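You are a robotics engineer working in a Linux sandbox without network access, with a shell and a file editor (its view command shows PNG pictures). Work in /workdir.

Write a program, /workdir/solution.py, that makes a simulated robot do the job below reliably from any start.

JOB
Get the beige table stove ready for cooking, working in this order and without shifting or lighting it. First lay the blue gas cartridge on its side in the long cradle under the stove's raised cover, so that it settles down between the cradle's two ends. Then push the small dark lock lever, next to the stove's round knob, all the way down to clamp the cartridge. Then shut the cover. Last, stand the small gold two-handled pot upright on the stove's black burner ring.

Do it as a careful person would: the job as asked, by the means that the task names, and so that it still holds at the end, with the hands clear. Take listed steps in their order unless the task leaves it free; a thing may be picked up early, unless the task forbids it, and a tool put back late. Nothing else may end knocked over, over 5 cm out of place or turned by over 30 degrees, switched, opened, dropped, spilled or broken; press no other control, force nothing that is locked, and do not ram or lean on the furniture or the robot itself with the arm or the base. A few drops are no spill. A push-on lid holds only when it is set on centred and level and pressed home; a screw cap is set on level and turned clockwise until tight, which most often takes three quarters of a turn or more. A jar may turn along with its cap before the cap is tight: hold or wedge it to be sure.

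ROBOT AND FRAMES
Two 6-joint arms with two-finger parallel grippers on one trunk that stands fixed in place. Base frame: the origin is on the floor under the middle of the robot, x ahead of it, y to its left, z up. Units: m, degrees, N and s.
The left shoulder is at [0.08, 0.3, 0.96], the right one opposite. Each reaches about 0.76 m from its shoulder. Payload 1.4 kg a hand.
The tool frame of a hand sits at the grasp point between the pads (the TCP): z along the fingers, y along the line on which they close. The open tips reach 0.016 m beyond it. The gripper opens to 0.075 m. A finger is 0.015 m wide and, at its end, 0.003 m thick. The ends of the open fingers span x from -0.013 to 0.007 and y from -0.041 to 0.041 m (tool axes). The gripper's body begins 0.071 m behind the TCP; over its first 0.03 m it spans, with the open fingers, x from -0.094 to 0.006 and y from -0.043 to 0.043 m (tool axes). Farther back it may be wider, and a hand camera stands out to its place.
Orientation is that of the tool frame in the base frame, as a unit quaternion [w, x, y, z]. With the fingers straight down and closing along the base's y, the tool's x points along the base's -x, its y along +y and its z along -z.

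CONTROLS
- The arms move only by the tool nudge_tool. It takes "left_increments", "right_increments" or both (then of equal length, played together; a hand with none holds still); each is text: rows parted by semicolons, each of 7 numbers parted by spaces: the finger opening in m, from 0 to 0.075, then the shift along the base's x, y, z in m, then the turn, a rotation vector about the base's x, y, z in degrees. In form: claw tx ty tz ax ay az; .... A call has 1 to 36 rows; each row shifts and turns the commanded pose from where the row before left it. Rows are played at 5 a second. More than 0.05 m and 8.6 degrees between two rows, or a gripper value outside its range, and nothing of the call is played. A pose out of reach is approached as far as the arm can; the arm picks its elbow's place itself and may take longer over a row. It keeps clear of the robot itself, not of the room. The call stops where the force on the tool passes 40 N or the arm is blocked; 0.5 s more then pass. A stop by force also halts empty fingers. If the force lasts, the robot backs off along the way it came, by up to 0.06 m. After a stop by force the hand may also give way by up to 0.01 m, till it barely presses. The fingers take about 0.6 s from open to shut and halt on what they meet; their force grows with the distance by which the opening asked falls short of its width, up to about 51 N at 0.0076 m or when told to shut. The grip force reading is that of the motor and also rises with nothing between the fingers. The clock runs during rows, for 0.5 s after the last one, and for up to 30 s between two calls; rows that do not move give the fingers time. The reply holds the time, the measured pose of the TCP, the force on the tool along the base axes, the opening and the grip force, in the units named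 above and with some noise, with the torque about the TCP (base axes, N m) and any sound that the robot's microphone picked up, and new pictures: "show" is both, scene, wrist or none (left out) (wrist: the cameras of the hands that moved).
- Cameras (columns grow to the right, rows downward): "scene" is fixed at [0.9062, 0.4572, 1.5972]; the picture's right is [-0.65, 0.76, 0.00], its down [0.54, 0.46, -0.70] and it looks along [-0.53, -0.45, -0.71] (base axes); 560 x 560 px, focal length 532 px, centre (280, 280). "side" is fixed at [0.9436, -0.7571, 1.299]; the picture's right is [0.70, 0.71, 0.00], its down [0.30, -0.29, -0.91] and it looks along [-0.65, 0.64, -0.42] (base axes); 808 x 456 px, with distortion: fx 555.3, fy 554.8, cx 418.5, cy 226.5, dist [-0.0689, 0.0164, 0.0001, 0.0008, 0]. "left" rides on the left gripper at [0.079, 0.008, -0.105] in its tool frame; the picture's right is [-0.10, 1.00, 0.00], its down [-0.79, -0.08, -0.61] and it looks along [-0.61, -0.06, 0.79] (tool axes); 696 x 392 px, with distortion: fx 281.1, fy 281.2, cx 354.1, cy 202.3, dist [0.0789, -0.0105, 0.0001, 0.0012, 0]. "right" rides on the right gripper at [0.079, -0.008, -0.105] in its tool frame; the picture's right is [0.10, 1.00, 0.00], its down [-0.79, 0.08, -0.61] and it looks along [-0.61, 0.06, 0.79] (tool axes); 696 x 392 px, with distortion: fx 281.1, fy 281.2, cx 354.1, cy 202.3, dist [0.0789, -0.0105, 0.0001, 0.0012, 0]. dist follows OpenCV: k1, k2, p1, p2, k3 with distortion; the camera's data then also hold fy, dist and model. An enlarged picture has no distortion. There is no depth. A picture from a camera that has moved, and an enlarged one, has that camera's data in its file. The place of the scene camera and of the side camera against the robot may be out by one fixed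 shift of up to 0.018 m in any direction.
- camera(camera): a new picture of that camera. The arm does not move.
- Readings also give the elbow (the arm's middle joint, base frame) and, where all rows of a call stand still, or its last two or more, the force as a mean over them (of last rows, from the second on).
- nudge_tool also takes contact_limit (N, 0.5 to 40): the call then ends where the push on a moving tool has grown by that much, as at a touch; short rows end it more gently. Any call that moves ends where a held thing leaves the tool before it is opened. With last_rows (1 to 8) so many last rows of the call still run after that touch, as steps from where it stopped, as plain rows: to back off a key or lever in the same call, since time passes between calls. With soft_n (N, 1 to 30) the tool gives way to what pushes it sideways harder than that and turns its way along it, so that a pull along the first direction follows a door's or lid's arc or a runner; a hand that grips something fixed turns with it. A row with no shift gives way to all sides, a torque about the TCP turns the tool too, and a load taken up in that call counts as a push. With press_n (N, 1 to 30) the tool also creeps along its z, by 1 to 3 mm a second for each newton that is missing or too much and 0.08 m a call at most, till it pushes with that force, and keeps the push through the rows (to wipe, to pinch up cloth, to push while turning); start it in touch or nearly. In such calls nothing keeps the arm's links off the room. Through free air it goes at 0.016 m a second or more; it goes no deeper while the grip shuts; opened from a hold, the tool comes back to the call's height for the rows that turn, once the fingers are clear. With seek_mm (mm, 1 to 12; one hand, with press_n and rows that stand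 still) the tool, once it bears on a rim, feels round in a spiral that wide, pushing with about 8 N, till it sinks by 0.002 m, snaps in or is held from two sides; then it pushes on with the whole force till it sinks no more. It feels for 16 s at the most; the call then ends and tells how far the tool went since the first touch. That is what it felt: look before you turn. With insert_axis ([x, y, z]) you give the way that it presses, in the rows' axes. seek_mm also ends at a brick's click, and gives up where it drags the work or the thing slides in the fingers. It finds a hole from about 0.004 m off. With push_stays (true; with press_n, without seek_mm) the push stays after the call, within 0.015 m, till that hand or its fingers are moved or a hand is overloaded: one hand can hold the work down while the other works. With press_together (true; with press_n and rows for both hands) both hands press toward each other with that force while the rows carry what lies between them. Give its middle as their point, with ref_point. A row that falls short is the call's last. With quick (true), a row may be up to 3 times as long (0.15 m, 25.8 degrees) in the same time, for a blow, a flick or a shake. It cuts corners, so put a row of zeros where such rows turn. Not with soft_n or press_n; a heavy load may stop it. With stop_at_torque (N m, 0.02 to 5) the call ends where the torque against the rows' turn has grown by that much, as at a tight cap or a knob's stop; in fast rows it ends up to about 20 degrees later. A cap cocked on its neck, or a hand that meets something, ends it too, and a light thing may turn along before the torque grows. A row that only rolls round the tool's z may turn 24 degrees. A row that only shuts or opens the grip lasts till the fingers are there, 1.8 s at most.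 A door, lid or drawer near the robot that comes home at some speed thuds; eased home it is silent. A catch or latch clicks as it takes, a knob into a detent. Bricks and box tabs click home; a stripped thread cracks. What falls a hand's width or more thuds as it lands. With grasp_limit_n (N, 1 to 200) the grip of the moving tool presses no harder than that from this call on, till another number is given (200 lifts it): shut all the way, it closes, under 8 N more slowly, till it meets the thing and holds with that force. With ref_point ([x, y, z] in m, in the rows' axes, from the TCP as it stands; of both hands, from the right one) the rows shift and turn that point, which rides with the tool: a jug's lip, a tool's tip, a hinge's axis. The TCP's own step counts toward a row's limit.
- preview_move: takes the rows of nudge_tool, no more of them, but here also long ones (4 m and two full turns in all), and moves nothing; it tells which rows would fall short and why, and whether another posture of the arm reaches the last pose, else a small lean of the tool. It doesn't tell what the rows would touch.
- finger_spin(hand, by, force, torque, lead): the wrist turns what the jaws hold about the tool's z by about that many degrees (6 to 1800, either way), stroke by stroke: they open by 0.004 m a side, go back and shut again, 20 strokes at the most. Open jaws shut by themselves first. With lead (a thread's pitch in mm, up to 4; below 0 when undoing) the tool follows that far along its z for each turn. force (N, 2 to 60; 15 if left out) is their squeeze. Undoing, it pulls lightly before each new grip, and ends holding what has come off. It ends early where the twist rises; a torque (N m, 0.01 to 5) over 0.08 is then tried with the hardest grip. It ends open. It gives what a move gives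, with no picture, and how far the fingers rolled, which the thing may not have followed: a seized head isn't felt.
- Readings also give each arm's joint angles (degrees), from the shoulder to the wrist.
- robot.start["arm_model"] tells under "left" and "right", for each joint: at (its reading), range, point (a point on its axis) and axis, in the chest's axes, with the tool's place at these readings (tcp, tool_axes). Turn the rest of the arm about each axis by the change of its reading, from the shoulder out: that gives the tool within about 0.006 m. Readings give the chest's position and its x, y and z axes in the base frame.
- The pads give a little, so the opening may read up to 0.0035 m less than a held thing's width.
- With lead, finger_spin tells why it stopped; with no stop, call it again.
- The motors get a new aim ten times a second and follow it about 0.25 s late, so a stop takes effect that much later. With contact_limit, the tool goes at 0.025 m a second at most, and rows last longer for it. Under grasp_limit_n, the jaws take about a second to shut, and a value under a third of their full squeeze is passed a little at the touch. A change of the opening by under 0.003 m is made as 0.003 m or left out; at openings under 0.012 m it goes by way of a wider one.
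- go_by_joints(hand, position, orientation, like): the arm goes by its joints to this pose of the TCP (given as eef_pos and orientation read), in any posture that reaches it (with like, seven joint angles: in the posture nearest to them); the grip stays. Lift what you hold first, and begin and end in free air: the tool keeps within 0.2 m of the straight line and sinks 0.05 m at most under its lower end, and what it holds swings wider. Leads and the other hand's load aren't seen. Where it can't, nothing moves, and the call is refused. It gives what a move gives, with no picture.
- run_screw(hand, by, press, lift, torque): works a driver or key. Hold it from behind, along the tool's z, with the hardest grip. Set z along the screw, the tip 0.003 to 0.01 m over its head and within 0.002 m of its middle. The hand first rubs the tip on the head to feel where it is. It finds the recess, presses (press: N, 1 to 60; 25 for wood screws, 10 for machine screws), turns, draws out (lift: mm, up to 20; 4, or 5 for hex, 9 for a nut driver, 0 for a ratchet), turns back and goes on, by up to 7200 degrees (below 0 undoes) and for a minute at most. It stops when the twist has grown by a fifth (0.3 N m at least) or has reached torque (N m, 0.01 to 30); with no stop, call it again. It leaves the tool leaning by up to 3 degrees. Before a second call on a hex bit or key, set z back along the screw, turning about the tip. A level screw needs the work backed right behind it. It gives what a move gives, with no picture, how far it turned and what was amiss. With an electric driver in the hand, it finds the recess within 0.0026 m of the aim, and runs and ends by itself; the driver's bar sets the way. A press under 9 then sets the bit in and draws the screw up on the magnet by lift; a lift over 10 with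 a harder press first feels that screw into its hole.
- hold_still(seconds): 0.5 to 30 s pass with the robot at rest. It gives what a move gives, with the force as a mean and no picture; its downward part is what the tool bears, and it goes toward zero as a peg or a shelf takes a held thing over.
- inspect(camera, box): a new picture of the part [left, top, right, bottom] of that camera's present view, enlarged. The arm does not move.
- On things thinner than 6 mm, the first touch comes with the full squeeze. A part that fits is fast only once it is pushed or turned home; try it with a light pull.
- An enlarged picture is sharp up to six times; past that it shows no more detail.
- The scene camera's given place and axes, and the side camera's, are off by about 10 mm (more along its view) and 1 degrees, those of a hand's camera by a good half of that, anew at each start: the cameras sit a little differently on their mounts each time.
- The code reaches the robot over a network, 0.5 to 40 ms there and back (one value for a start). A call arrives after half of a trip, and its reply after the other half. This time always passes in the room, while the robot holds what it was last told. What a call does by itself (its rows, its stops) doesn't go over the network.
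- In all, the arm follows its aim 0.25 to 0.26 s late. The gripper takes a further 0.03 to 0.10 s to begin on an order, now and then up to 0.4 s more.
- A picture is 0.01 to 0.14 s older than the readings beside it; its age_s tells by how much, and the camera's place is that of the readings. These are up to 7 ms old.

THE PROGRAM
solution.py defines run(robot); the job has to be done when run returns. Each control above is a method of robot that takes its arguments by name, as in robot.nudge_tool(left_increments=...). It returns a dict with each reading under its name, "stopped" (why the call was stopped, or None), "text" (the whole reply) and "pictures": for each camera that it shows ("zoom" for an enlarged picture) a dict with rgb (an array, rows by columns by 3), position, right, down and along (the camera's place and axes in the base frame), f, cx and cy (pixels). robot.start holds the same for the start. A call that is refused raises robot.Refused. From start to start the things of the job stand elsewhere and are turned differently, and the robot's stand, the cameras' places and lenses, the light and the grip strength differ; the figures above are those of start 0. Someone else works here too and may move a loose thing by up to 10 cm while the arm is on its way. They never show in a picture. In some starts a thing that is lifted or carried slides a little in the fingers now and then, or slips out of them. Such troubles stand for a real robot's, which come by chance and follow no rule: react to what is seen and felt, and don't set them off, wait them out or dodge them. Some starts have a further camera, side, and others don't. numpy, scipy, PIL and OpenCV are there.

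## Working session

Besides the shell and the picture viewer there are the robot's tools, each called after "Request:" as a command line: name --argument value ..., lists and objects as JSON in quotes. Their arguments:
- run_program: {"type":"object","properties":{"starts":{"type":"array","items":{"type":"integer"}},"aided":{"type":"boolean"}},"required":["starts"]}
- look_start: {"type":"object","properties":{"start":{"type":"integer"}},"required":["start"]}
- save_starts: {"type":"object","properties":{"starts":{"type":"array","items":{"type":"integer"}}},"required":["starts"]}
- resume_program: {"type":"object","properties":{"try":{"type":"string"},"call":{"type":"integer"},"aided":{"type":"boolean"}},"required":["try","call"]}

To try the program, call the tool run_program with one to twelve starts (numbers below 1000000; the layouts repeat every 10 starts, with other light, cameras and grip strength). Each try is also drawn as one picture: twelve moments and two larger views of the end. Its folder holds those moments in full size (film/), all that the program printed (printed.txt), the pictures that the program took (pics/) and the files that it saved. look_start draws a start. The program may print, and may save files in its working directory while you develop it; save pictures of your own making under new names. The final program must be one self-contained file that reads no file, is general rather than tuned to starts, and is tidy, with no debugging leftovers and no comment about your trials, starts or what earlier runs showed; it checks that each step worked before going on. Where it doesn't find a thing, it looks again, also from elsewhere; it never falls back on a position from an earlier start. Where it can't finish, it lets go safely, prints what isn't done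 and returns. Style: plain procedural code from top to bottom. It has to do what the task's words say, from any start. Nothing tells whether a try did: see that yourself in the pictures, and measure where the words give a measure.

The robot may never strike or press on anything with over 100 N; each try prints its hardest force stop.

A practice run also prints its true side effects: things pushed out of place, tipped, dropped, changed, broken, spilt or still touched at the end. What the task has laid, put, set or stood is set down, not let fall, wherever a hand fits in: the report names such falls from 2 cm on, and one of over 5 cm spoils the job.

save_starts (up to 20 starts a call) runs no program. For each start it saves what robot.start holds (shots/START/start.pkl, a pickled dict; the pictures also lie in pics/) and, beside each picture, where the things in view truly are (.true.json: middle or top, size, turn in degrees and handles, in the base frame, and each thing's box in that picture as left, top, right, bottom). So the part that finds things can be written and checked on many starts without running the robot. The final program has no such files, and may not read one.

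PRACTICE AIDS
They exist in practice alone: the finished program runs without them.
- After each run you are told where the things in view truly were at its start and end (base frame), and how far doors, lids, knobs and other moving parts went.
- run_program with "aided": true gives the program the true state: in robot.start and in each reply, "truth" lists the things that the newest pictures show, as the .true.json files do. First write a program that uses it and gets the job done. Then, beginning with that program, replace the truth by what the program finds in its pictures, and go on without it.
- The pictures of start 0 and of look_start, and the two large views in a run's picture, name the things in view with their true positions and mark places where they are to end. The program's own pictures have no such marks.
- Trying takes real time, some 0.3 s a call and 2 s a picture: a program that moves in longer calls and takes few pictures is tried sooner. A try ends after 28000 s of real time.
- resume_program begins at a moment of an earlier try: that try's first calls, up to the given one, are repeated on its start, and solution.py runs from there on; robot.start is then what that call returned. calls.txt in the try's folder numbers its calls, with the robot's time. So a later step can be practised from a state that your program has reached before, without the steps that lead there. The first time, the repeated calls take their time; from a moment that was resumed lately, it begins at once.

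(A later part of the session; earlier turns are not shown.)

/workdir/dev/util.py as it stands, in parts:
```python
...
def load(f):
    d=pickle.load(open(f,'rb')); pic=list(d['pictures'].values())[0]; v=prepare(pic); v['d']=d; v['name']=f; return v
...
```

Request:
run_program --starts '[0,1,2,3,4,5,6,7,8,9]' --aided true

```text
start 0: the program ran to its end; ended at 146 s after 75 calls; force stops 0; side effects: table pot was dropped, not set down; picture: runs/023_start0/film.png
truly, at the start (base frame, m): gas cartridge middle [0.541, -0.336, 0.813], turned 86.0 degrees; cartridge bay top [0.533, -0.115, 0.796], turned -90.0 degrees; cartridge lock lever middle [0.375, -0.084, 0.834], slid to 0.0 (shut 0.0, open 0.028); cartridge cover middle [0.522, -0.203, 0.891], turned to 115.0 degrees (shut 0.0, open 115.0); small pot middle [0.465, 0.363, 0.818], turned -13.0 degrees; table stove ring top [0.522, 0.05, 0.895], turned -90.0 degrees; floor fan vanes middle [0.112, -0.736, 0.99], turned to 0.0 degrees (shut 0.0, open 180.0); table stove middle [0.522, 0.002, 0.837], turned -90.0 degrees; steel rice bowl middle [0.695, 0.435, 0.808], turned -90.0 degrees; rice measure middle [0.69, 0.57, 0.815], turned -90.0 degrees; table stove gas inlet middle [0.426, -0.115, 0.829], slid to -0.0 (shut 0.0, open 0.009); table stove knob middle [0.378, -0.13, 0.822], turned to 0.0 degrees (shut 0.0, open 150.0)
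truly, at the end (base frame, m): gas cartridge middle [0.541, -0.336, 0.813], turned 86.0 degrees; cartridge bay top [0.533, -0.115, 0.796], turned -90.0 degrees; cartridge lock lever middle [0.375, -0.084, 0.834], slid to 0.0 (shut 0.0, open 0.028); cartridge cover middle [0.522, -0.203, 0.891], turned to 115.0 degrees (shut 0.0, open 115.0); table stove ring top [0.522, 0.05, 0.895], turned -90.0 degrees; table stove knob middle [0.378, -0.13, 0.822], turned to 0.0 degrees (shut 0.0, open 150.0); table stove middle [0.522, 0.002, 0.837], turned -90.0 degrees; table stove gas inlet middle [0.426, -0.115, 0.829], slid to -0.0 (shut 0.0, open 0.009); floor fan vanes middle [0.112, -0.736, 0.99], turned to 0.0 degrees (shut 0.0, open 180.0)
truly, parts that move: cartridge lock lever slides from 0 (shut) to 28 (open) mm: 0 at the start, 0 to 0 on the way, 0 at the end; cartridge cover turns from 0 (shut) to 115 (open) degrees: 115 at the start, 115 to 115 on the way, 115 at the end; floor fan vanes turns from 0 (shut) to 180 (open) degrees: 0 at the start, 0 to 0 on the way, 0 at the end; table stove gas inlet slides from 0 (shut) to 9 (open) mm: -0 at the start, -0 to -0 on the way, -0 at the end; table stove knob turns from 0 (shut) to 150 (open) degrees: 0 at the start, 0 to 0 on the way, 0 at the end; rice cooker cook key slides from 0 (shut) to 2 (open) mm: -0 at the start, -0 to -0 on the way, -0 at the end; rice cooker lid turns from 0 (shut) to 100 (open) degrees: -0 at the start, -0 to -0 on the way, -0 at the end; cartridge clamp plate slides from 0 (shut) to 28 (open) mm: 0 at the start, 0 to 0 on the way, 0 at the end
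the pot has moved
the pot slipped out of the fingers

start 1: the program ran to its end; ended at 102 s after 53 calls; force stops 0; side effects: table pot tipped; table pot was dropped, not set down; picture: runs/023_start1/film.png
truly, at the start (base frame, m): gas cartridge middle [0.452, -0.247, 0.813], turned -101.0 degrees; cartridge bay top [0.433, -0.065, 0.796], turned -90.0 degrees; cartridge lock lever middle [0.275, -0.034, 0.834], slid to 0.0 (shut 0.0, open 0.028); cartridge cover middle [0.422, -0.153, 0.891], turned to 115.0 degrees (shut 0.0, open 115.0); small pot middle [0.396, 0.389, 0.818], turned -15.0 degrees; table stove ring top [0.422, 0.1, 0.895], turned -90.0 degrees; table stove middle [0.422, 0.052, 0.837], turned -90.0 degrees; table stove gas inlet middle [0.326, -0.065, 0.829], slid to -0.0 (shut 0.0, open 0.009); lettuce leaf middle [0.64, -0.33, 0.79], turned -10.0 degrees; basket middle [0.64, -0.385, 0.8], turned -90.0 degrees; cartridge clamp plate middle [0.544, -0.065, 0.825], slid to 0.0 (shut 0.0, open 0.028); steel rice bowl middle [0.595, 0.485, 0.808], turned -90.0 degrees; chilli pouch middle [0.63, -0.14, 0.79], turned 0.0 degrees; kelp pouch middle [0.63, -0.14, 0.783], turned 0.0 degrees; long spoon middle [0.745, -0.148, 0.783], turned -90.0 degrees; rice cooker cook key middle [0.697, 0.53, 0.842], slid to -0.0 (shut 0.0, open 0.002)
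truly, at the end (base frame, m): gas cartridge middle [0.452, -0.247, 0.813], turned -101.0 degrees; cartridge bay top [0.433, -0.065, 0.796], turned -90.0 degrees; cartridge lock lever middle [0.275, -0.034, 0.834], slid to 0.0 (shut 0.0, open 0.028); cartridge cover middle [0.422, -0.153, 0.891], turned to 115.0 degrees (shut 0.0, open 115.0); small pot middle [0.471, 0.324, 0.849], turned 14.0 degrees; table stove ring top [0.422, 0.1, 0.895], turned -90.0 degrees; table stove middle [0.422, 0.052, 0.837], turned -90.0 degrees; table stove knob middle [0.278, -0.08, 0.822], turned to 0.0 degrees (shut 0.0, open 150.0); table stove gas inlet middle [0.326, -0.065, 0.829], slid to -0.0 (shut 0.0, open 0.009); floor fan vanes middle [0.012, -0.686, 0.99], turned to 0.0 degrees (shut 0.0, open 180.0); lettuce leaf middle [0.64, -0.33, 0.79], turned -10.0 degrees; cartridge clamp plate middle [0.544, -0.065, 0.825], slid to 0.0 (shut 0.0, open 0.028); basket middle [0.64, -0.385, 0.8], turned -90.0 degrees
truly, parts that move: cartridge lock lever slides from 0 (shut) to 28 (open) mm: 0 at the start, 0 to 0 on the way, 0 at the end; cartridge cover turns from 0 (shut) to 115 (open) degrees: 115 at the start, 115 to 115 on the way, 115 at the end; table stove gas inlet slides from 0 (shut) to 9 (open) mm: -0 at the start, -0 to -0 on the way, -0 at the end; cartridge clamp plate slides from 0 (shut) to 28 (open) mm: 0 at the start, 0 to 0 on the way, 0 at the end; rice cooker cook key slides from 0 (shut) to 2 (open) mm: -0 at the start, -0 to -0 on the way, -0 at the end; floor fan vanes turns from 0 (shut) to 180 (open) degrees: 0 at the start, 0 to 0 on the way, 0 at the end; table stove knob turns from 0 (shut) to 150 (open) degrees: 0 at the start, 0 to 0 on the way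, 0 at the end; rice cooker lid turns from 0 (shut) to 100 (open) degrees: -0 at the start, -0 to -0 on the way, -0 at the end
the pot slipped out of the fingers

start 2: the program ran to its end; ended at 108 s after 53 calls; force stops 0; side effects: table pot was dropped, not set down; small pot was let fall 12 cm into its place; picture: runs/023_start2/film.png
truly, at the start (base frame, m): gas cartridge middle [0.5, -0.33, 0.813], turned 125.0 degrees; cartridge bay top [0.483, -0.115, 0.796], turned -90.0 degrees; cartridge lock lever middle [0.325, -0.084, 0.834], slid to 0.0 (shut 0.0, open 0.028); cartridge cover middle [0.472, -0.203, 0.891], turned to 115.0 degrees (shut 0.0, open 115.0); small pot middle [0.449, 0.32, 0.818], turned -116.0 degrees; table stove ring top [0.472, 0.05, 0.895], turned -90.0 degrees; table stove middle [0.472, 0.002, 0.837], turned -90.0 degrees; steel rice bowl middle [0.645, 0.435, 0.808], turned -90.0 degrees; rice measure middle [0.64, 0.57, 0.815], turned -90.0 degrees; rice cooker cook key middle [0.747, 0.48, 0.842], slid to -0.0 (shut 0.0, open 0.002); egg middle [0.696, -0.634, 0.803], turned -4.0 degrees; lettuce leaf middle [0.691, -0.485, 0.787], turned -10.0 degrees; table stove gas inlet middle [0.376, -0.115, 0.829], slid to -0.0 (shut 0.0, open 0.009); egg middle [0.696, -0.684, 0.803], turned -4.0 degrees; egg tray middle [0.69, -0.69, 0.791], turned -90.0 degrees; basket middle [0.69, -0.435, 0.8], turned -90.0 degrees
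truly, at the end (base frame, m): gas cartridge middle [0.5, -0.33, 0.813], turned 125.0 degrees; cartridge bay top [0.483, -0.115, 0.796], turned -90.0 degrees; cartridge lock lever middle [0.325, -0.084, 0.834], slid to 0.0 (shut 0.0, open 0.028); cartridge cover middle [0.472, -0.203, 0.891], turned to 115.0 degrees (shut 0.0, open 115.0); small pot middle [0.466, 0.244, 0.818], turned -151.0 degrees; table stove ring top [0.472, 0.05, 0.895], turned -90.0 degrees; table stove knob middle [0.328, -0.13, 0.822], turned to 0.0 degrees (shut 0.0, open 150.0); table stove middle [0.472, 0.002, 0.837], turned -90.0 degrees; table stove gas inlet middle [0.376, -0.115, 0.829], slid to -0.0 (shut 0.0, open 0.009)
truly, parts that move: cartridge lock lever slides from 0 (shut) to 28 (open) mm: 0 at the start, 0 to 0 on the way, 0 at the end; cartridge cover turns from 0 (shut) to 115 (open) degrees: 115 at the start, 115 to 115 on the way, 115 at the end; rice cooker cook key slides from 0 (shut) to 2 (open) mm: -0 at the start, -0 to -0 on the way, -0 at the end; table stove gas inlet slides from 0 (shut) to 9 (open) mm: -0 at the start, -0 to -0 on the way, -0 at the end; table stove knob turns from 0 (shut) to 150 (open) degrees: 0 at the start, 0 to 0 on the way, 0 at the end; cartridge clamp plate slides from 0 (shut) to 28 (open) mm: 0 at the start, 0 to 0 on the way, 0 at the end
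the pot slipped out of the fingers

start 3: the program ran to its end; ended at 111 s after 56 calls; force stops 0; side effects: table pot tipped; table pot was dropped, not set down; small pot was let fall 7 cm into its place; picture: runs/023_start3/film.png
truly, at the start (base frame, m): gas cartridge middle [0.525, -0.275, 0.813], turned -48.0 degrees; cartridge bay top [0.533, -0.115, 0.796], turned -90.0 degrees; cartridge lock lever middle [0.375, -0.084, 0.834], slid to 0.0 (shut 0.0, open 0.028); cartridge cover middle [0.522, -0.203, 0.891], turned to 115.0 degrees (shut 0.0, open 115.0); small pot middle [0.489, 0.442, 0.818], turned 159.0 degrees; table stove ring top [0.522, 0.05, 0.895], turned -90.0 degrees; table stove middle [0.522, 0.002, 0.837], turned -90.0 degrees; steel rice bowl middle [0.695, 0.435, 0.808], turned -90.0 degrees; rice measure middle [0.69, 0.57, 0.815], turned -90.0 degrees; table stove gas inlet middle [0.426, -0.115, 0.829], slid to -0.0 (shut 0.0, open 0.009); table stove knob middle [0.378, -0.13, 0.822], turned to 0.0 degrees (shut 0.0, open 150.0); rice cooker cook key middle [0.797, 0.48, 0.842], slid to -0.0 (shut 0.0, open 0.002); lettuce leaf middle [0.741, -0.485, 0.787], turned -10.0 degrees
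truly, at the end (base frame, m): gas cartridge middle [0.525, -0.275, 0.813], turned -48.0 degrees; cartridge bay top [0.533, -0.115, 0.796], turned -90.0 degrees; cartridge lock lever middle [0.375, -0.084, 0.834], slid to 0.0 (shut 0.0, open 0.028); cartridge cover middle [0.522, -0.203, 0.891], turned to 115.0 degrees (shut 0.0, open 115.0); small pot middle [0.523, 0.226, 0.85], turned 108.0 degrees; table stove ring top [0.522, 0.05, 0.895], turned -90.0 degrees; table stove middle [0.522, 0.002, 0.837], turned -90.0 degrees; table stove knob middle [0.378, -0.13, 0.822], turned to 0.0 degrees (shut 0.0, open 150.0); table stove gas inlet middle [0.426, -0.115, 0.829], slid to -0.0 (shut 0.0, open 0.009); floor fan vanes middle [0.112, -0.736, 0.99], turned to 0.0 degrees (shut 0.0, open 180.0)
truly, parts that move: cartridge lock lever slides from 0 (shut) to 28 (open) mm: 0 at the start, 0 to 0 on the way, 0 at the end; cartridge cover turns from 0 (shut) to 115 (open) degrees: 115 at the start, 115 to 115 on the way, 115 at the end; table stove gas inlet slides from 0 (shut) to 9 (open) mm: -0 at the start, -0 to -0 on the way, -0 at the end; table stove knob turns from 0 (shut) to 150 (open) degrees: 0 at the start, 0 to 0 on the way, 0 at the end; rice cooker cook key slides from 0 (shut) to 2 (open) mm: -0 at the start, -0 to -0 on the way, -0 at the end; cartridge clamp plate slides from 0 (shut) to 28 (open) mm: 0 at the start, 0 to 0 on the way, 0 at the end; floor fan vanes turns from 0 (shut) to 180 (open) degrees: 0 at the start, 0 to 0 on the way, 0 at the end
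the pot slipped out of the fingers

start 4: the program ran to its end; ended at 132 s after 69 calls; force stops 0; side effects: table pot tipped; table pot was dropped, not set down; small pot was let fall 9 cm into its place; picture: runs/023_start4/film.png
truly, at the start (base frame, m): gas cartridge middle [0.559, -0.223, 0.813], turned 49.0 degrees; cartridge bay top [0.533, -0.065, 0.796], turned -90.0 degrees; cartridge lock lever middle [0.375, -0.034, 0.834], slid to 0.0 (shut 0.0, open 0.028); cartridge cover middle [0.522, -0.153, 0.891], turned to 115.0 degrees (shut 0.0, open 115.0); small pot middle [0.516, 0.417, 0.818], turned -3.0 degrees; table stove ring top [0.522, 0.1, 0.895], turned -90.0 degrees; table stove knob middle [0.378, -0.08, 0.822], turned to 0.0 degrees (shut 0.0, open 150.0); table stove gas inlet middle [0.426, -0.065, 0.829], slid to -0.0 (shut 0.0, open 0.009); table stove middle [0.522, 0.052, 0.837], turned -90.0 degrees; cartridge clamp plate middle [0.644, -0.065, 0.825], slid to 0.0 (shut 0.0, open 0.028); lettuce leaf middle [0.74, -0.33, 0.79], turned -10.0 degrees; steel rice bowl middle [0.695, 0.485, 0.808], turned -90.0 degrees; basket middle [0.74, -0.385, 0.8], turned -90.0 degrees; lettuce leaf middle [0.741, -0.435, 0.787], turned -10.0 degrees; chilli pouch middle [0.73, -0.14, 0.79], turned 0.0 degrees; kelp pouch middle [0.73, -0.14, 0.783], turned 0.0 degrees
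truly, at the end (base frame, m): gas cartridge middle [0.559, -0.223, 0.813], turned 49.0 degrees; cartridge bay top [0.533, -0.065, 0.796], turned -90.0 degrees; cartridge lock lever middle [0.375, -0.034, 0.834], slid to 0.0 (shut 0.0, open 0.028); cartridge cover middle [0.522, -0.153, 0.891], turned to 115.0 degrees (shut 0.0, open 115.0); small pot middle [0.555, 0.286, 0.852], turned -4.0 degrees; table stove ring top [0.522, 0.1, 0.895], turned -90.0 degrees; table stove middle [0.522, 0.052, 0.837], turned -90.0 degrees; table stove knob middle [0.378, -0.08, 0.822], turned to 0.0 degrees (shut 0.0, open 150.0); table stove gas inlet middle [0.426, -0.065, 0.829], slid to -0.0 (shut 0.0, open 0.009)
truly, parts that move: cartridge lock lever slides from 0 (shut) to 28 (open) mm: 0 at the start, 0 to 0 on the way, 0 at the end; cartridge cover turns from 0 (shut) to 115 (open) degrees: 115 at the start, 115 to 115 on the way, 115 at the end; table stove knob turns from 0 (shut) to 150 (open) degrees: 0 at the start, 0 to 0 on the way, 0 at the end; table stove gas inlet slides from 0 (shut) to 9 (open) mm: -0 at the start, -0 to -0 on the way, -0 at the end; cartridge clamp plate slides from 0 (shut) to 28 (open) mm: 0 at the start, 0 to 0 on the way, 0 at the end; rice cooker cook key slides from 0 (shut) to 2 (open) mm: -0 at the start, -0 to -0 on the way, -0 at the end; rice cooker lid turns from 0 (shut) to 100 (open) degrees: -0 at the start, -0 to -0 on the way, -0 at the end
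the pot has moved
the pot slipped out of the fingers

start 5: the program ran to its end; ended at 114 s after 57 calls; force stops 0; side effects: table pot tipped; table pot was dropped, not set down; small pot was let fall 14 cm into its place; picture: runs/023_start5/film.png
truly, at the start (base frame, m): gas cartridge middle [0.503, -0.29, 0.813], turned -130.0 degrees; cartridge bay top [0.533, -0.115, 0.796], turned -90.0 degrees; cartridge lock lever middle [0.375, -0.084, 0.834], slid to 0.0 (shut 0.0, open 0.028); cartridge cover middle [0.522, -0.203, 0.891], turned to 115.0 degrees (shut 0.0, open 115.0); small pot middle [0.459, 0.349, 0.818], turned 163.0 degrees; table stove ring top [0.522, 0.05, 0.895], turned -90.0 degrees; floor fan vanes middle [0.112, -0.736, 0.99], turned to 0.0 degrees (shut 0.0, open 180.0); table stove middle [0.522, 0.002, 0.837], turned -90.0 degrees; steel rice bowl middle [0.695, 0.435, 0.808], turned -90.0 degrees; rice measure middle [0.69, 0.57, 0.815], turned -90.0 degrees; table stove gas inlet middle [0.426, -0.115, 0.829], slid to -0.0 (shut 0.0, open 0.009); table stove knob middle [0.378, -0.13, 0.822], turned to 0.0 degrees (shut 0.0, open 150.0); rice cooker cook key middle [0.797, 0.48, 0.842], slid to -0.0 (shut 0.0, open 0.002)
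truly, at the end (base frame, m): gas cartridge middle [0.503, -0.29, 0.813], turned -130.0 degrees; cartridge bay top [0.533, -0.115, 0.796], turned -90.0 degrees; cartridge lock lever middle [0.375, -0.084, 0.834], slid to 0.0 (shut 0.0, open 0.028); cartridge cover middle [0.522, -0.203, 0.891], turned to 115.0 degrees (shut 0.0, open 115.0); small pot middle [0.529, 0.387, 0.818], turned 176.0 degrees; table stove ring top [0.522, 0.05, 0.895], turned -90.0 degrees; table stove middle [0.522, 0.002, 0.837], turned -90.0 degrees; table stove knob middle [0.378, -0.13, 0.822], turned to 0.0 degrees (shut 0.0, open 150.0); table stove gas inlet middle [0.426, -0.115, 0.829], slid to -0.0 (shut 0.0, open 0.009); floor fan vanes middle [0.112, -0.736, 0.99], turned to 0.0 degrees (shut 0.0, open 180.0)
truly, parts that move: cartridge lock lever slides from 0 (shut) to 28 (open) mm: 0 at the start, 0 to 0 on the way, 0 at the end; cartridge cover turns from 0 (shut) to 115 (open) degrees: 115 at the start, 115 to 115 on the way, 115 at the end; floor fan vanes turns from 0 (shut) to 180 (open) degrees: 0 at the start, 0 to 0 on the way, 0 at the end; table stove gas inlet slides from 0 (shut) to 9 (open) mm: -0 at the start, -0 to -0 on the way, -0 at the end; table stove knob turns from 0 (shut) to 150 (open) degrees: 0 at the start, 0 to 0 on the way, 0 at the end; rice cooker cook key slides from 0 (shut) to 2 (open) mm: -0 at the start, -0 to -0 on the way, -0 at the end; cartridge clamp plate slides from 0 (shut) to 28 (open) mm: 0 at the start, 0 to 0 on the way, 0 at the end
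the pot slipped out of the fingers

start 6: the program ran to its end; ended at 107 s after 53 calls; force stops 0; side effects: table pot was dropped, not set down; small pot was let fall 14 cm into its place; picture: runs/023_start6/film.png
truly, at the start (base frame, m): gas cartridge middle [0.492, -0.264, 0.813], turned -102.0 degrees; cartridge bay top [0.483, -0.115, 0.796], turned -90.0 degrees; cartridge lock lever middle [0.325, -0.084, 0.834], slid to 0.0 (shut 0.0, open 0.028); cartridge cover middle [0.472, -0.203, 0.891], turned to 115.0 degrees (shut 0.0, open 115.0); small pot middle [0.44, 0.447, 0.818], turned 81.0 degrees; table stove ring top [0.472, 0.05, 0.895], turned -90.0 degrees; table stove knob middle [0.328, -0.13, 0.822], turned to 0.0 degrees (shut 0.0, open 150.0); table stove gas inlet middle [0.376, -0.115, 0.829], slid to -0.0 (shut 0.0, open 0.009); table stove middle [0.472, 0.002, 0.837], turned -90.0 degrees; cartridge clamp plate middle [0.594, -0.115, 0.825], slid to 0.0 (shut 0.0, open 0.028); steel rice bowl middle [0.645, 0.435, 0.808], turned -90.0 degrees; lettuce leaf middle [0.69, -0.38, 0.79], turned -10.0 degrees; chilli pouch middle [0.68, -0.19, 0.79], turned 0.0 degrees; kelp pouch middle [0.68, -0.19, 0.783], turned 0.0 degrees; basket middle [0.69, -0.435, 0.8], turned -90.0 degrees; rice measure middle [0.64, 0.57, 0.815], turned -90.0 degrees
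truly, at the end (base frame, m): gas cartridge middle [0.492, -0.264, 0.813], turned -102.0 degrees; cartridge bay top [0.483, -0.115, 0.796], turned -90.0 degrees; cartridge lock lever middle [0.325, -0.084, 0.834], slid to 0.0 (shut 0.0, open 0.028); cartridge cover middle [0.472, -0.203, 0.891], turned to 115.0 degrees (shut 0.0, open 115.0); small pot middle [0.481, 0.247, 0.818], turned 15.0 degrees; table stove ring top [0.472, 0.05, 0.895], turned -90.0 degrees; table stove knob middle [0.328, -0.13, 0.822], turned to 0.0 degrees (shut 0.0, open 150.0); table stove middle [0.472, 0.002, 0.837], turned -90.0 degrees; table stove gas inlet middle [0.376, -0.115, 0.829], slid to -0.0 (shut 0.0, open 0.009); floor fan vanes middle [0.062, -0.736, 0.99], turned to 0.0 degrees (shut 0.0, open 180.0)
truly, parts that move: cartridge lock lever slides from 0 (shut) to 28 (open) mm: 0 at the start, 0 to 0 on the way, 0 at the end; cartridge cover turns from 0 (shut) to 115 (open) degrees: 115 at the start, 115 to 115 on the way, 115 at the end; table stove knob turns from 0 (shut) to 150 (open) degrees: 0 at the start, 0 to 0 on the way, 0 at the end; table stove gas inlet slides from 0 (shut) to 9 (open) mm: -0 at the start, -0 to -0 on the way, -0 at the end; cartridge clamp plate slides from 0 (shut) to 28 (open) mm: 0 at the start, 0 to 0 on the way, 0 at the end; floor fan vanes turns from 0 (shut) to 180 (open) degrees: 0 at the start, 0 to 0 on the way, 0 at the end; rice cooker cook key slides from 0 (shut) to 2 (open) mm: -0 at the start, -0 to -0 on the way, -0 at the end
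the pot slipped out of the fingers

start 7: the program ran to its end; ended at 149 s after 63 calls; force stops 0; side effects: table pot was dropped, not set down; small pot was let fall 11 cm into its place; picture: runs/023_start7/film.png
truly, at the start (base frame, m): gas cartridge middle [0.471, -0.29, 0.813], turned 125.0 degrees; cartridge bay top [0.483, -0.115, 0.796], turned -90.0 degrees; cartridge lock lever middle [0.325, -0.084, 0.834], slid to 0.0 (shut 0.0, open 0.028); cartridge cover middle [0.472, -0.203, 0.891], turned to 115.0 degrees (shut 0.0, open 115.0); small pot middle [0.384, 0.359, 0.818], turned 91.0 degrees; table stove ring top [0.472, 0.05, 0.895], turned -90.0 degrees; table stove knob middle [0.328, -0.13, 0.822], turned to 0.0 degrees (shut 0.0, open 150.0); table stove gas inlet middle [0.376, -0.115, 0.829], slid to -0.0 (shut 0.0, open 0.009); cartridge clamp plate middle [0.594, -0.115, 0.825], slid to 0.0 (shut 0.0, open 0.028); table stove middle [0.472, 0.002, 0.837], turned -90.0 degrees; steel rice bowl middle [0.645, 0.435, 0.808], turned -90.0 degrees; lettuce leaf middle [0.69, -0.38, 0.79], turned -10.0 degrees; chilli pouch middle [0.68, -0.19, 0.79], turned 0.0 degrees; kelp pouch middle [0.68, -0.19, 0.783], turned 0.0 degrees; basket middle [0.69, -0.435, 0.8], turned -90.0 degrees; lettuce leaf middle [0.691, -0.485, 0.787], turned -10.0 degrees
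truly, at the end (base frame, m): gas cartridge middle [0.471, -0.29, 0.813], turned 125.0 degrees; cartridge bay top [0.483, -0.115, 0.796], turned -90.0 degrees; cartridge lock lever middle [0.325, -0.084, 0.834], slid to 0.0 (shut 0.0, open 0.028); cartridge cover middle [0.472, -0.203, 0.891], turned to 115.0 degrees (shut 0.0, open 115.0); small pot middle [0.486, 0.263, 0.823], turned 96.0 degrees; table stove ring top [0.472, 0.05, 0.895], turned -90.0 degrees; table stove knob middle [0.328, -0.13, 0.822], turned to 0.0 degrees (shut 0.0, open 150.0); table stove gas inlet middle [0.376, -0.115, 0.829], slid to -0.0 (shut 0.0, open 0.009); table stove middle [0.472, 0.002, 0.837], turned -90.0 degrees; cartridge clamp plate middle [0.594, -0.115, 0.825], slid to 0.0 (shut 0.0, open 0.028); floor fan vanes middle [0.062, -0.736, 0.99], turned to 0.0 degrees (shut 0.0, open 180.0)
truly, parts that move: cartridge lock lever slides from 0 (shut) to 28 (open) mm: 0 at the start, 0 to 0 on the way, 0 at the end; cartridge cover turns from 0 (shut) to 115 (open) degrees: 115 at the start, 115 to 115 on the way, 115 at the end; table stove knob turns from 0 (shut) to 150 (open) degrees: 0 at the start, 0 to 0 on the way, 0 at the end; table stove gas inlet slides from 0 (shut) to 9 (open) mm: -0 at the start, -0 to -0 on the way, -0 at the end; cartridge clamp plate slides from 0 (shut) to 28 (open) mm: 0 at the start, 0 to 0 on the way, 0 at the end; floor fan vanes turns from 0 (shut) to 180 (open) degrees: 0 at the start, 0 to 0 on the way, 0 at the end; rice cooker cook key slides from 0 (shut) to 2 (open) mm: -0 at the start, -0 to -0 on the way, -0 at the end
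the pot has moved
the pot slipped out of the fingers

start 8: the program ran to its end; ended at 147 s after 64 calls; force stops 0; side effects: table pot was dropped, not set down; small pot was let fall 13 cm into its place; picture: runs/023_start8/film.png
truly, at the start (base frame, m): gas cartridge middle [0.485, -0.345, 0.813], turned -174.0 degrees; cartridge bay top [0.483, -0.115, 0.796], turned -90.0 degrees; cartridge lock lever middle [0.325, -0.084, 0.834], slid to 0.0 (shut 0.0, open 0.028); cartridge cover middle [0.472, -0.203, 0.891], turned to 115.0 degrees (shut 0.0, open 115.0); small pot middle [0.394, 0.486, 0.818], turned -81.0 degrees; table stove ring top [0.472, 0.05, 0.895], turned -90.0 degrees; table stove middle [0.472, 0.002, 0.837], turned -90.0 degrees; steel rice bowl middle [0.645, 0.435, 0.808], turned -90.0 degrees; floor fan vanes middle [0.062, -0.736, 0.99], turned to 0.0 degrees (shut 0.0, open 180.0); rice measure middle [0.64, 0.57, 0.815], turned -90.0 degrees; rice cooker cook key middle [0.747, 0.48, 0.842], slid to -0.0 (shut 0.0, open 0.002); egg middle [0.696, -0.634, 0.803], turned -4.0 degrees; lettuce leaf middle [0.691, -0.485, 0.787], turned -10.0 degrees; table stove gas inlet middle [0.376, -0.115, 0.829], slid to -0.0 (shut 0.0, open 0.009); egg middle [0.696, -0.684, 0.803], turned -4.0 degrees; egg tray middle [0.69, -0.69, 0.791], turned -90.0 degrees
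truly, at the end (base frame, m): gas cartridge middle [0.485, -0.345, 0.813], turned -174.0 degrees; cartridge bay top [0.483, -0.115, 0.796], turned -90.0 degrees; cartridge lock lever middle [0.325, -0.084, 0.834], slid to 0.0 (shut 0.0, open 0.028); cartridge cover middle [0.472, -0.203, 0.891], turned to 115.0 degrees (shut 0.0, open 115.0); small pot middle [0.495, 0.268, 0.823], turned -81.0 degrees; table stove ring top [0.472, 0.05, 0.895], turned -90.0 degrees; table stove knob middle [0.328, -0.13, 0.822], turned to 0.0 degrees (shut 0.0, open 150.0); table stove middle [0.472, 0.002, 0.837], turned -90.0 degrees; table stove gas inlet middle [0.375, -0.115, 0.829], slid to -0.0 (shut 0.0, open 0.009); floor fan vanes middle [0.062, -0.736, 0.99], turned to 0.0 degrees (shut 0.0, open 180.0)
truly, parts that move: cartridge lock lever slides from 0 (shut) to 28 (open) mm: 0 at the start, 0 to 0 on the way, 0 at the end; cartridge cover turns from 0 (shut) to 115 (open) degrees: 115 at the start, 115 to 115 on the way, 115 at the end; floor fan vanes turns from 0 (shut) to 180 (open) degrees: 0 at the start, 0 to 0 on the way, 0 at the end; rice cooker cook key slides from 0 (shut) to 2 (open) mm: -0 at the start, -0 to -0 on the way, -0 at the end; table stove gas inlet slides from 0 (shut) to 9 (open) mm: -0 at the start, -0 to -0 on the way, -0 at the end; table stove knob turns from 0 (shut) to 150 (open) degrees: 0 at the start, 0 to 0 on the way, 0 at the end; cartridge clamp plate slides from 0 (shut) to 28 (open) mm: 0 at the start, 0 to 0 on the way, 0 at the end
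the pot has moved
the pot slipped out of the fingers

start 9: the program ran to its end; ended at 104 s after 54 calls; force stops 0; side effects: table pot tipped; table pot was dropped, not set down; picture: runs/023_start9/film.png
truly, at the start (base frame, m): gas cartridge middle [0.434, -0.301, 0.813], turned -136.0 degrees; cartridge bay top [0.483, -0.115, 0.796], turned -90.0 degrees; cartridge lock lever middle [0.325, -0.084, 0.834], slid to 0.0 (shut 0.0, open 0.028); cartridge cover middle [0.472, -0.203, 0.891], turned to 115.0 degrees (shut 0.0, open 115.0); small pot middle [0.415, 0.331, 0.818], turned -147.0 degrees; table stove ring top [0.472, 0.05, 0.895], turned -90.0 degrees; table stove knob middle [0.328, -0.13, 0.822], turned to 0.0 degrees (shut 0.0, open 150.0); table stove gas inlet middle [0.376, -0.115, 0.829], slid to -0.0 (shut 0.0, open 0.009); cartridge clamp plate middle [0.594, -0.115, 0.825], slid to 0.0 (shut 0.0, open 0.028); table stove middle [0.472, 0.002, 0.837], turned -90.0 degrees; steel rice bowl middle [0.645, 0.435, 0.808], turned -90.0 degrees; lettuce leaf middle [0.69, -0.38, 0.79], turned -10.0 degrees; chilli pouch middle [0.68, -0.19, 0.79], turned 0.0 degrees; kelp pouch middle [0.68, -0.19, 0.783], turned 0.0 degrees; basket middle [0.69, -0.435, 0.8], turned -90.0 degrees; lettuce leaf middle [0.691, -0.485, 0.787], turned -10.0 degrees
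truly, at the end (base frame, m): gas cartridge middle [0.434, -0.301, 0.813], turned -136.0 degrees; cartridge bay top [0.483, -0.115, 0.796], turned -90.0 degrees; cartridge lock lever middle [0.325, -0.084, 0.834], slid to 0.0 (shut 0.0, open 0.028); cartridge cover middle [0.472, -0.203, 0.891], turned to 115.0 degrees (shut 0.0, open 115.0); small pot middle [0.456, 0.398, 0.818], turned -169.0 degrees; table stove ring top [0.472, 0.05, 0.895], turned -90.0 degrees; table stove knob middle [0.328, -0.13, 0.822], turned to 0.0 degrees (shut 0.0, open 150.0); table stove middle [0.472, 0.002, 0.837], turned -90.0 degrees; table stove gas inlet middle [0.376, -0.115, 0.829], slid to -0.0 (shut 0.0, open 0.009)
truly, parts that move: cartridge lock lever slides from 0 (shut) to 28 (open) mm: 0 at the start, 0 to 0 on the way, 0 at the end; cartridge cover turns from 0 (shut) to 115 (open) degrees: 115 at the start, 115 to 115 on the way, 115 at the end; table stove knob turns from 0 (shut) to 150 (open) degrees: 0 at the start, 0 to 0 on the way, 0 at the end; table stove gas inlet slides from 0 (shut) to 9 (open) mm: -0 at the start, -0 to -0 on the way, -0 at the end; cartridge clamp plate slides from 0 (shut) to 28 (open) mm: 0 at the start, 0 to 0 on the way, 0 at the end; floor fan vanes turns from 0 (shut) to 180 (open) degrees: 0 at the start, 0 to 0 on the way, 0 at the end; rice cooker cook key slides from 0 (shut) to 2 (open) mm: -0 at the start, -0 to -0 on the way, -0 at the end
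the pot slipped out of the fingers
```

```bash
cd /workdir && python3 dev/sum.py 023 | cut -c1-170; cat > dev/tv.py <<'E'
import sys, pickle, numpy as np, cv2
sys.path.insert(0,'/workdir')
ims=[]
for s in range(10):
    views,stove,last,hand=pickle.load(open('/workdir/runs/023_start%d/views.pkl'%s,'rb'))
    v=views[2]
    im=np.clip(np.exp(v['log'].astype(np.float32))-25,0,255).astype(np.uint8)[...,::-1].copy()
    cv2.putText(im,str(s),(10,30),0,1,(0,255,0),2)
    ims.append(cv2.resize(im,None,fx=.55,fy=.55,interpolation=cv2.INTER_AREA))
ims+= [0*ims[0]]*2
cv2.imwrite('/workdir/v.png',np.vstack([np.hstack(ims[i:i+3]) for i in range(0,12,3)]))
E
rm -f v.png; python3 dev/tv.py
```

```text
023_start0 | follow!, <the pot has moved>, take, <forced drop at row 16 of 19 [15.3, 105.5, 153.4] h-163.1 p-0>, <the pot slipped out of the fingers>, thud@119.4, reach@1
023_start1 | take, <forced drop at row 11 of 19 [13.5, 196.8, 135.6] h165.4 p1.8>, <the pot slipped out of the fingers> | min brate 0.59 look 0.55 ollow 0.47 _grip 0.44
023_start2 | take, <forced drop at row 8 of 19 [12.3, 246.9, 140.7] h19.3 p-1.3>, <the pot slipped out of the fingers> | min brate 0.68 look 0.55 ollow 0.56 _grip 0.55
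023_start3 | take, <forced drop at row 15 of 21 [22.1, 168.2, 138.6] h115.1 p1.2>, <the pot slipped out of the fingers> | min brate 0.70 look 0.51 ollow 0.53 _grip 0.57
023_start4 | follow!, <the pot has moved>, take, <forced drop at row 14 of 19 [15.3, 140.7, 148.0] h175.9 p-0.>, <the pot slipped out of the fingers> | min brate 0.62 loo
023_start5 | take, <forced drop at row 12 of 19 [16.8, 179.9, 148.0] h-166.6 p0.>, <the pot slipped out of the fingers> | min brate 0.66 look 0.49 ollow 0.54 _grip 0.57
023_start6 | take, <forced drop at row 9 of 19 [17.5, 236.2, 146.5] h19.8 p-0.6>, <the pot slipped out of the fingers> | min brate 0.65 look 0.52 ollow 0.54 _grip 0.55
023_start7 | follow!, <the pot has moved>, take, <forced drop at row 13 of 20 [23.6, 200.2, 138.1] h91.0 p2.3>, <the pot slipped out of the fingers> | min brate 0.64 look
023_start8 | follow!, <the pot has moved>, take, <forced drop at row 12 of 21 [23.4, 229.0, 138.6] h97.3 p2.5>, <the pot slipped out of the fingers> | min brate 0.71 look
023_start9 | take, <forced drop at row 11 of 19 [18.8, 194.7, 139.2] h18.1 p-0.9>, <the pot slipped out of the fingers> | min brate 0.69 look 0.58 ollow 0.48 _grip 0.48
```

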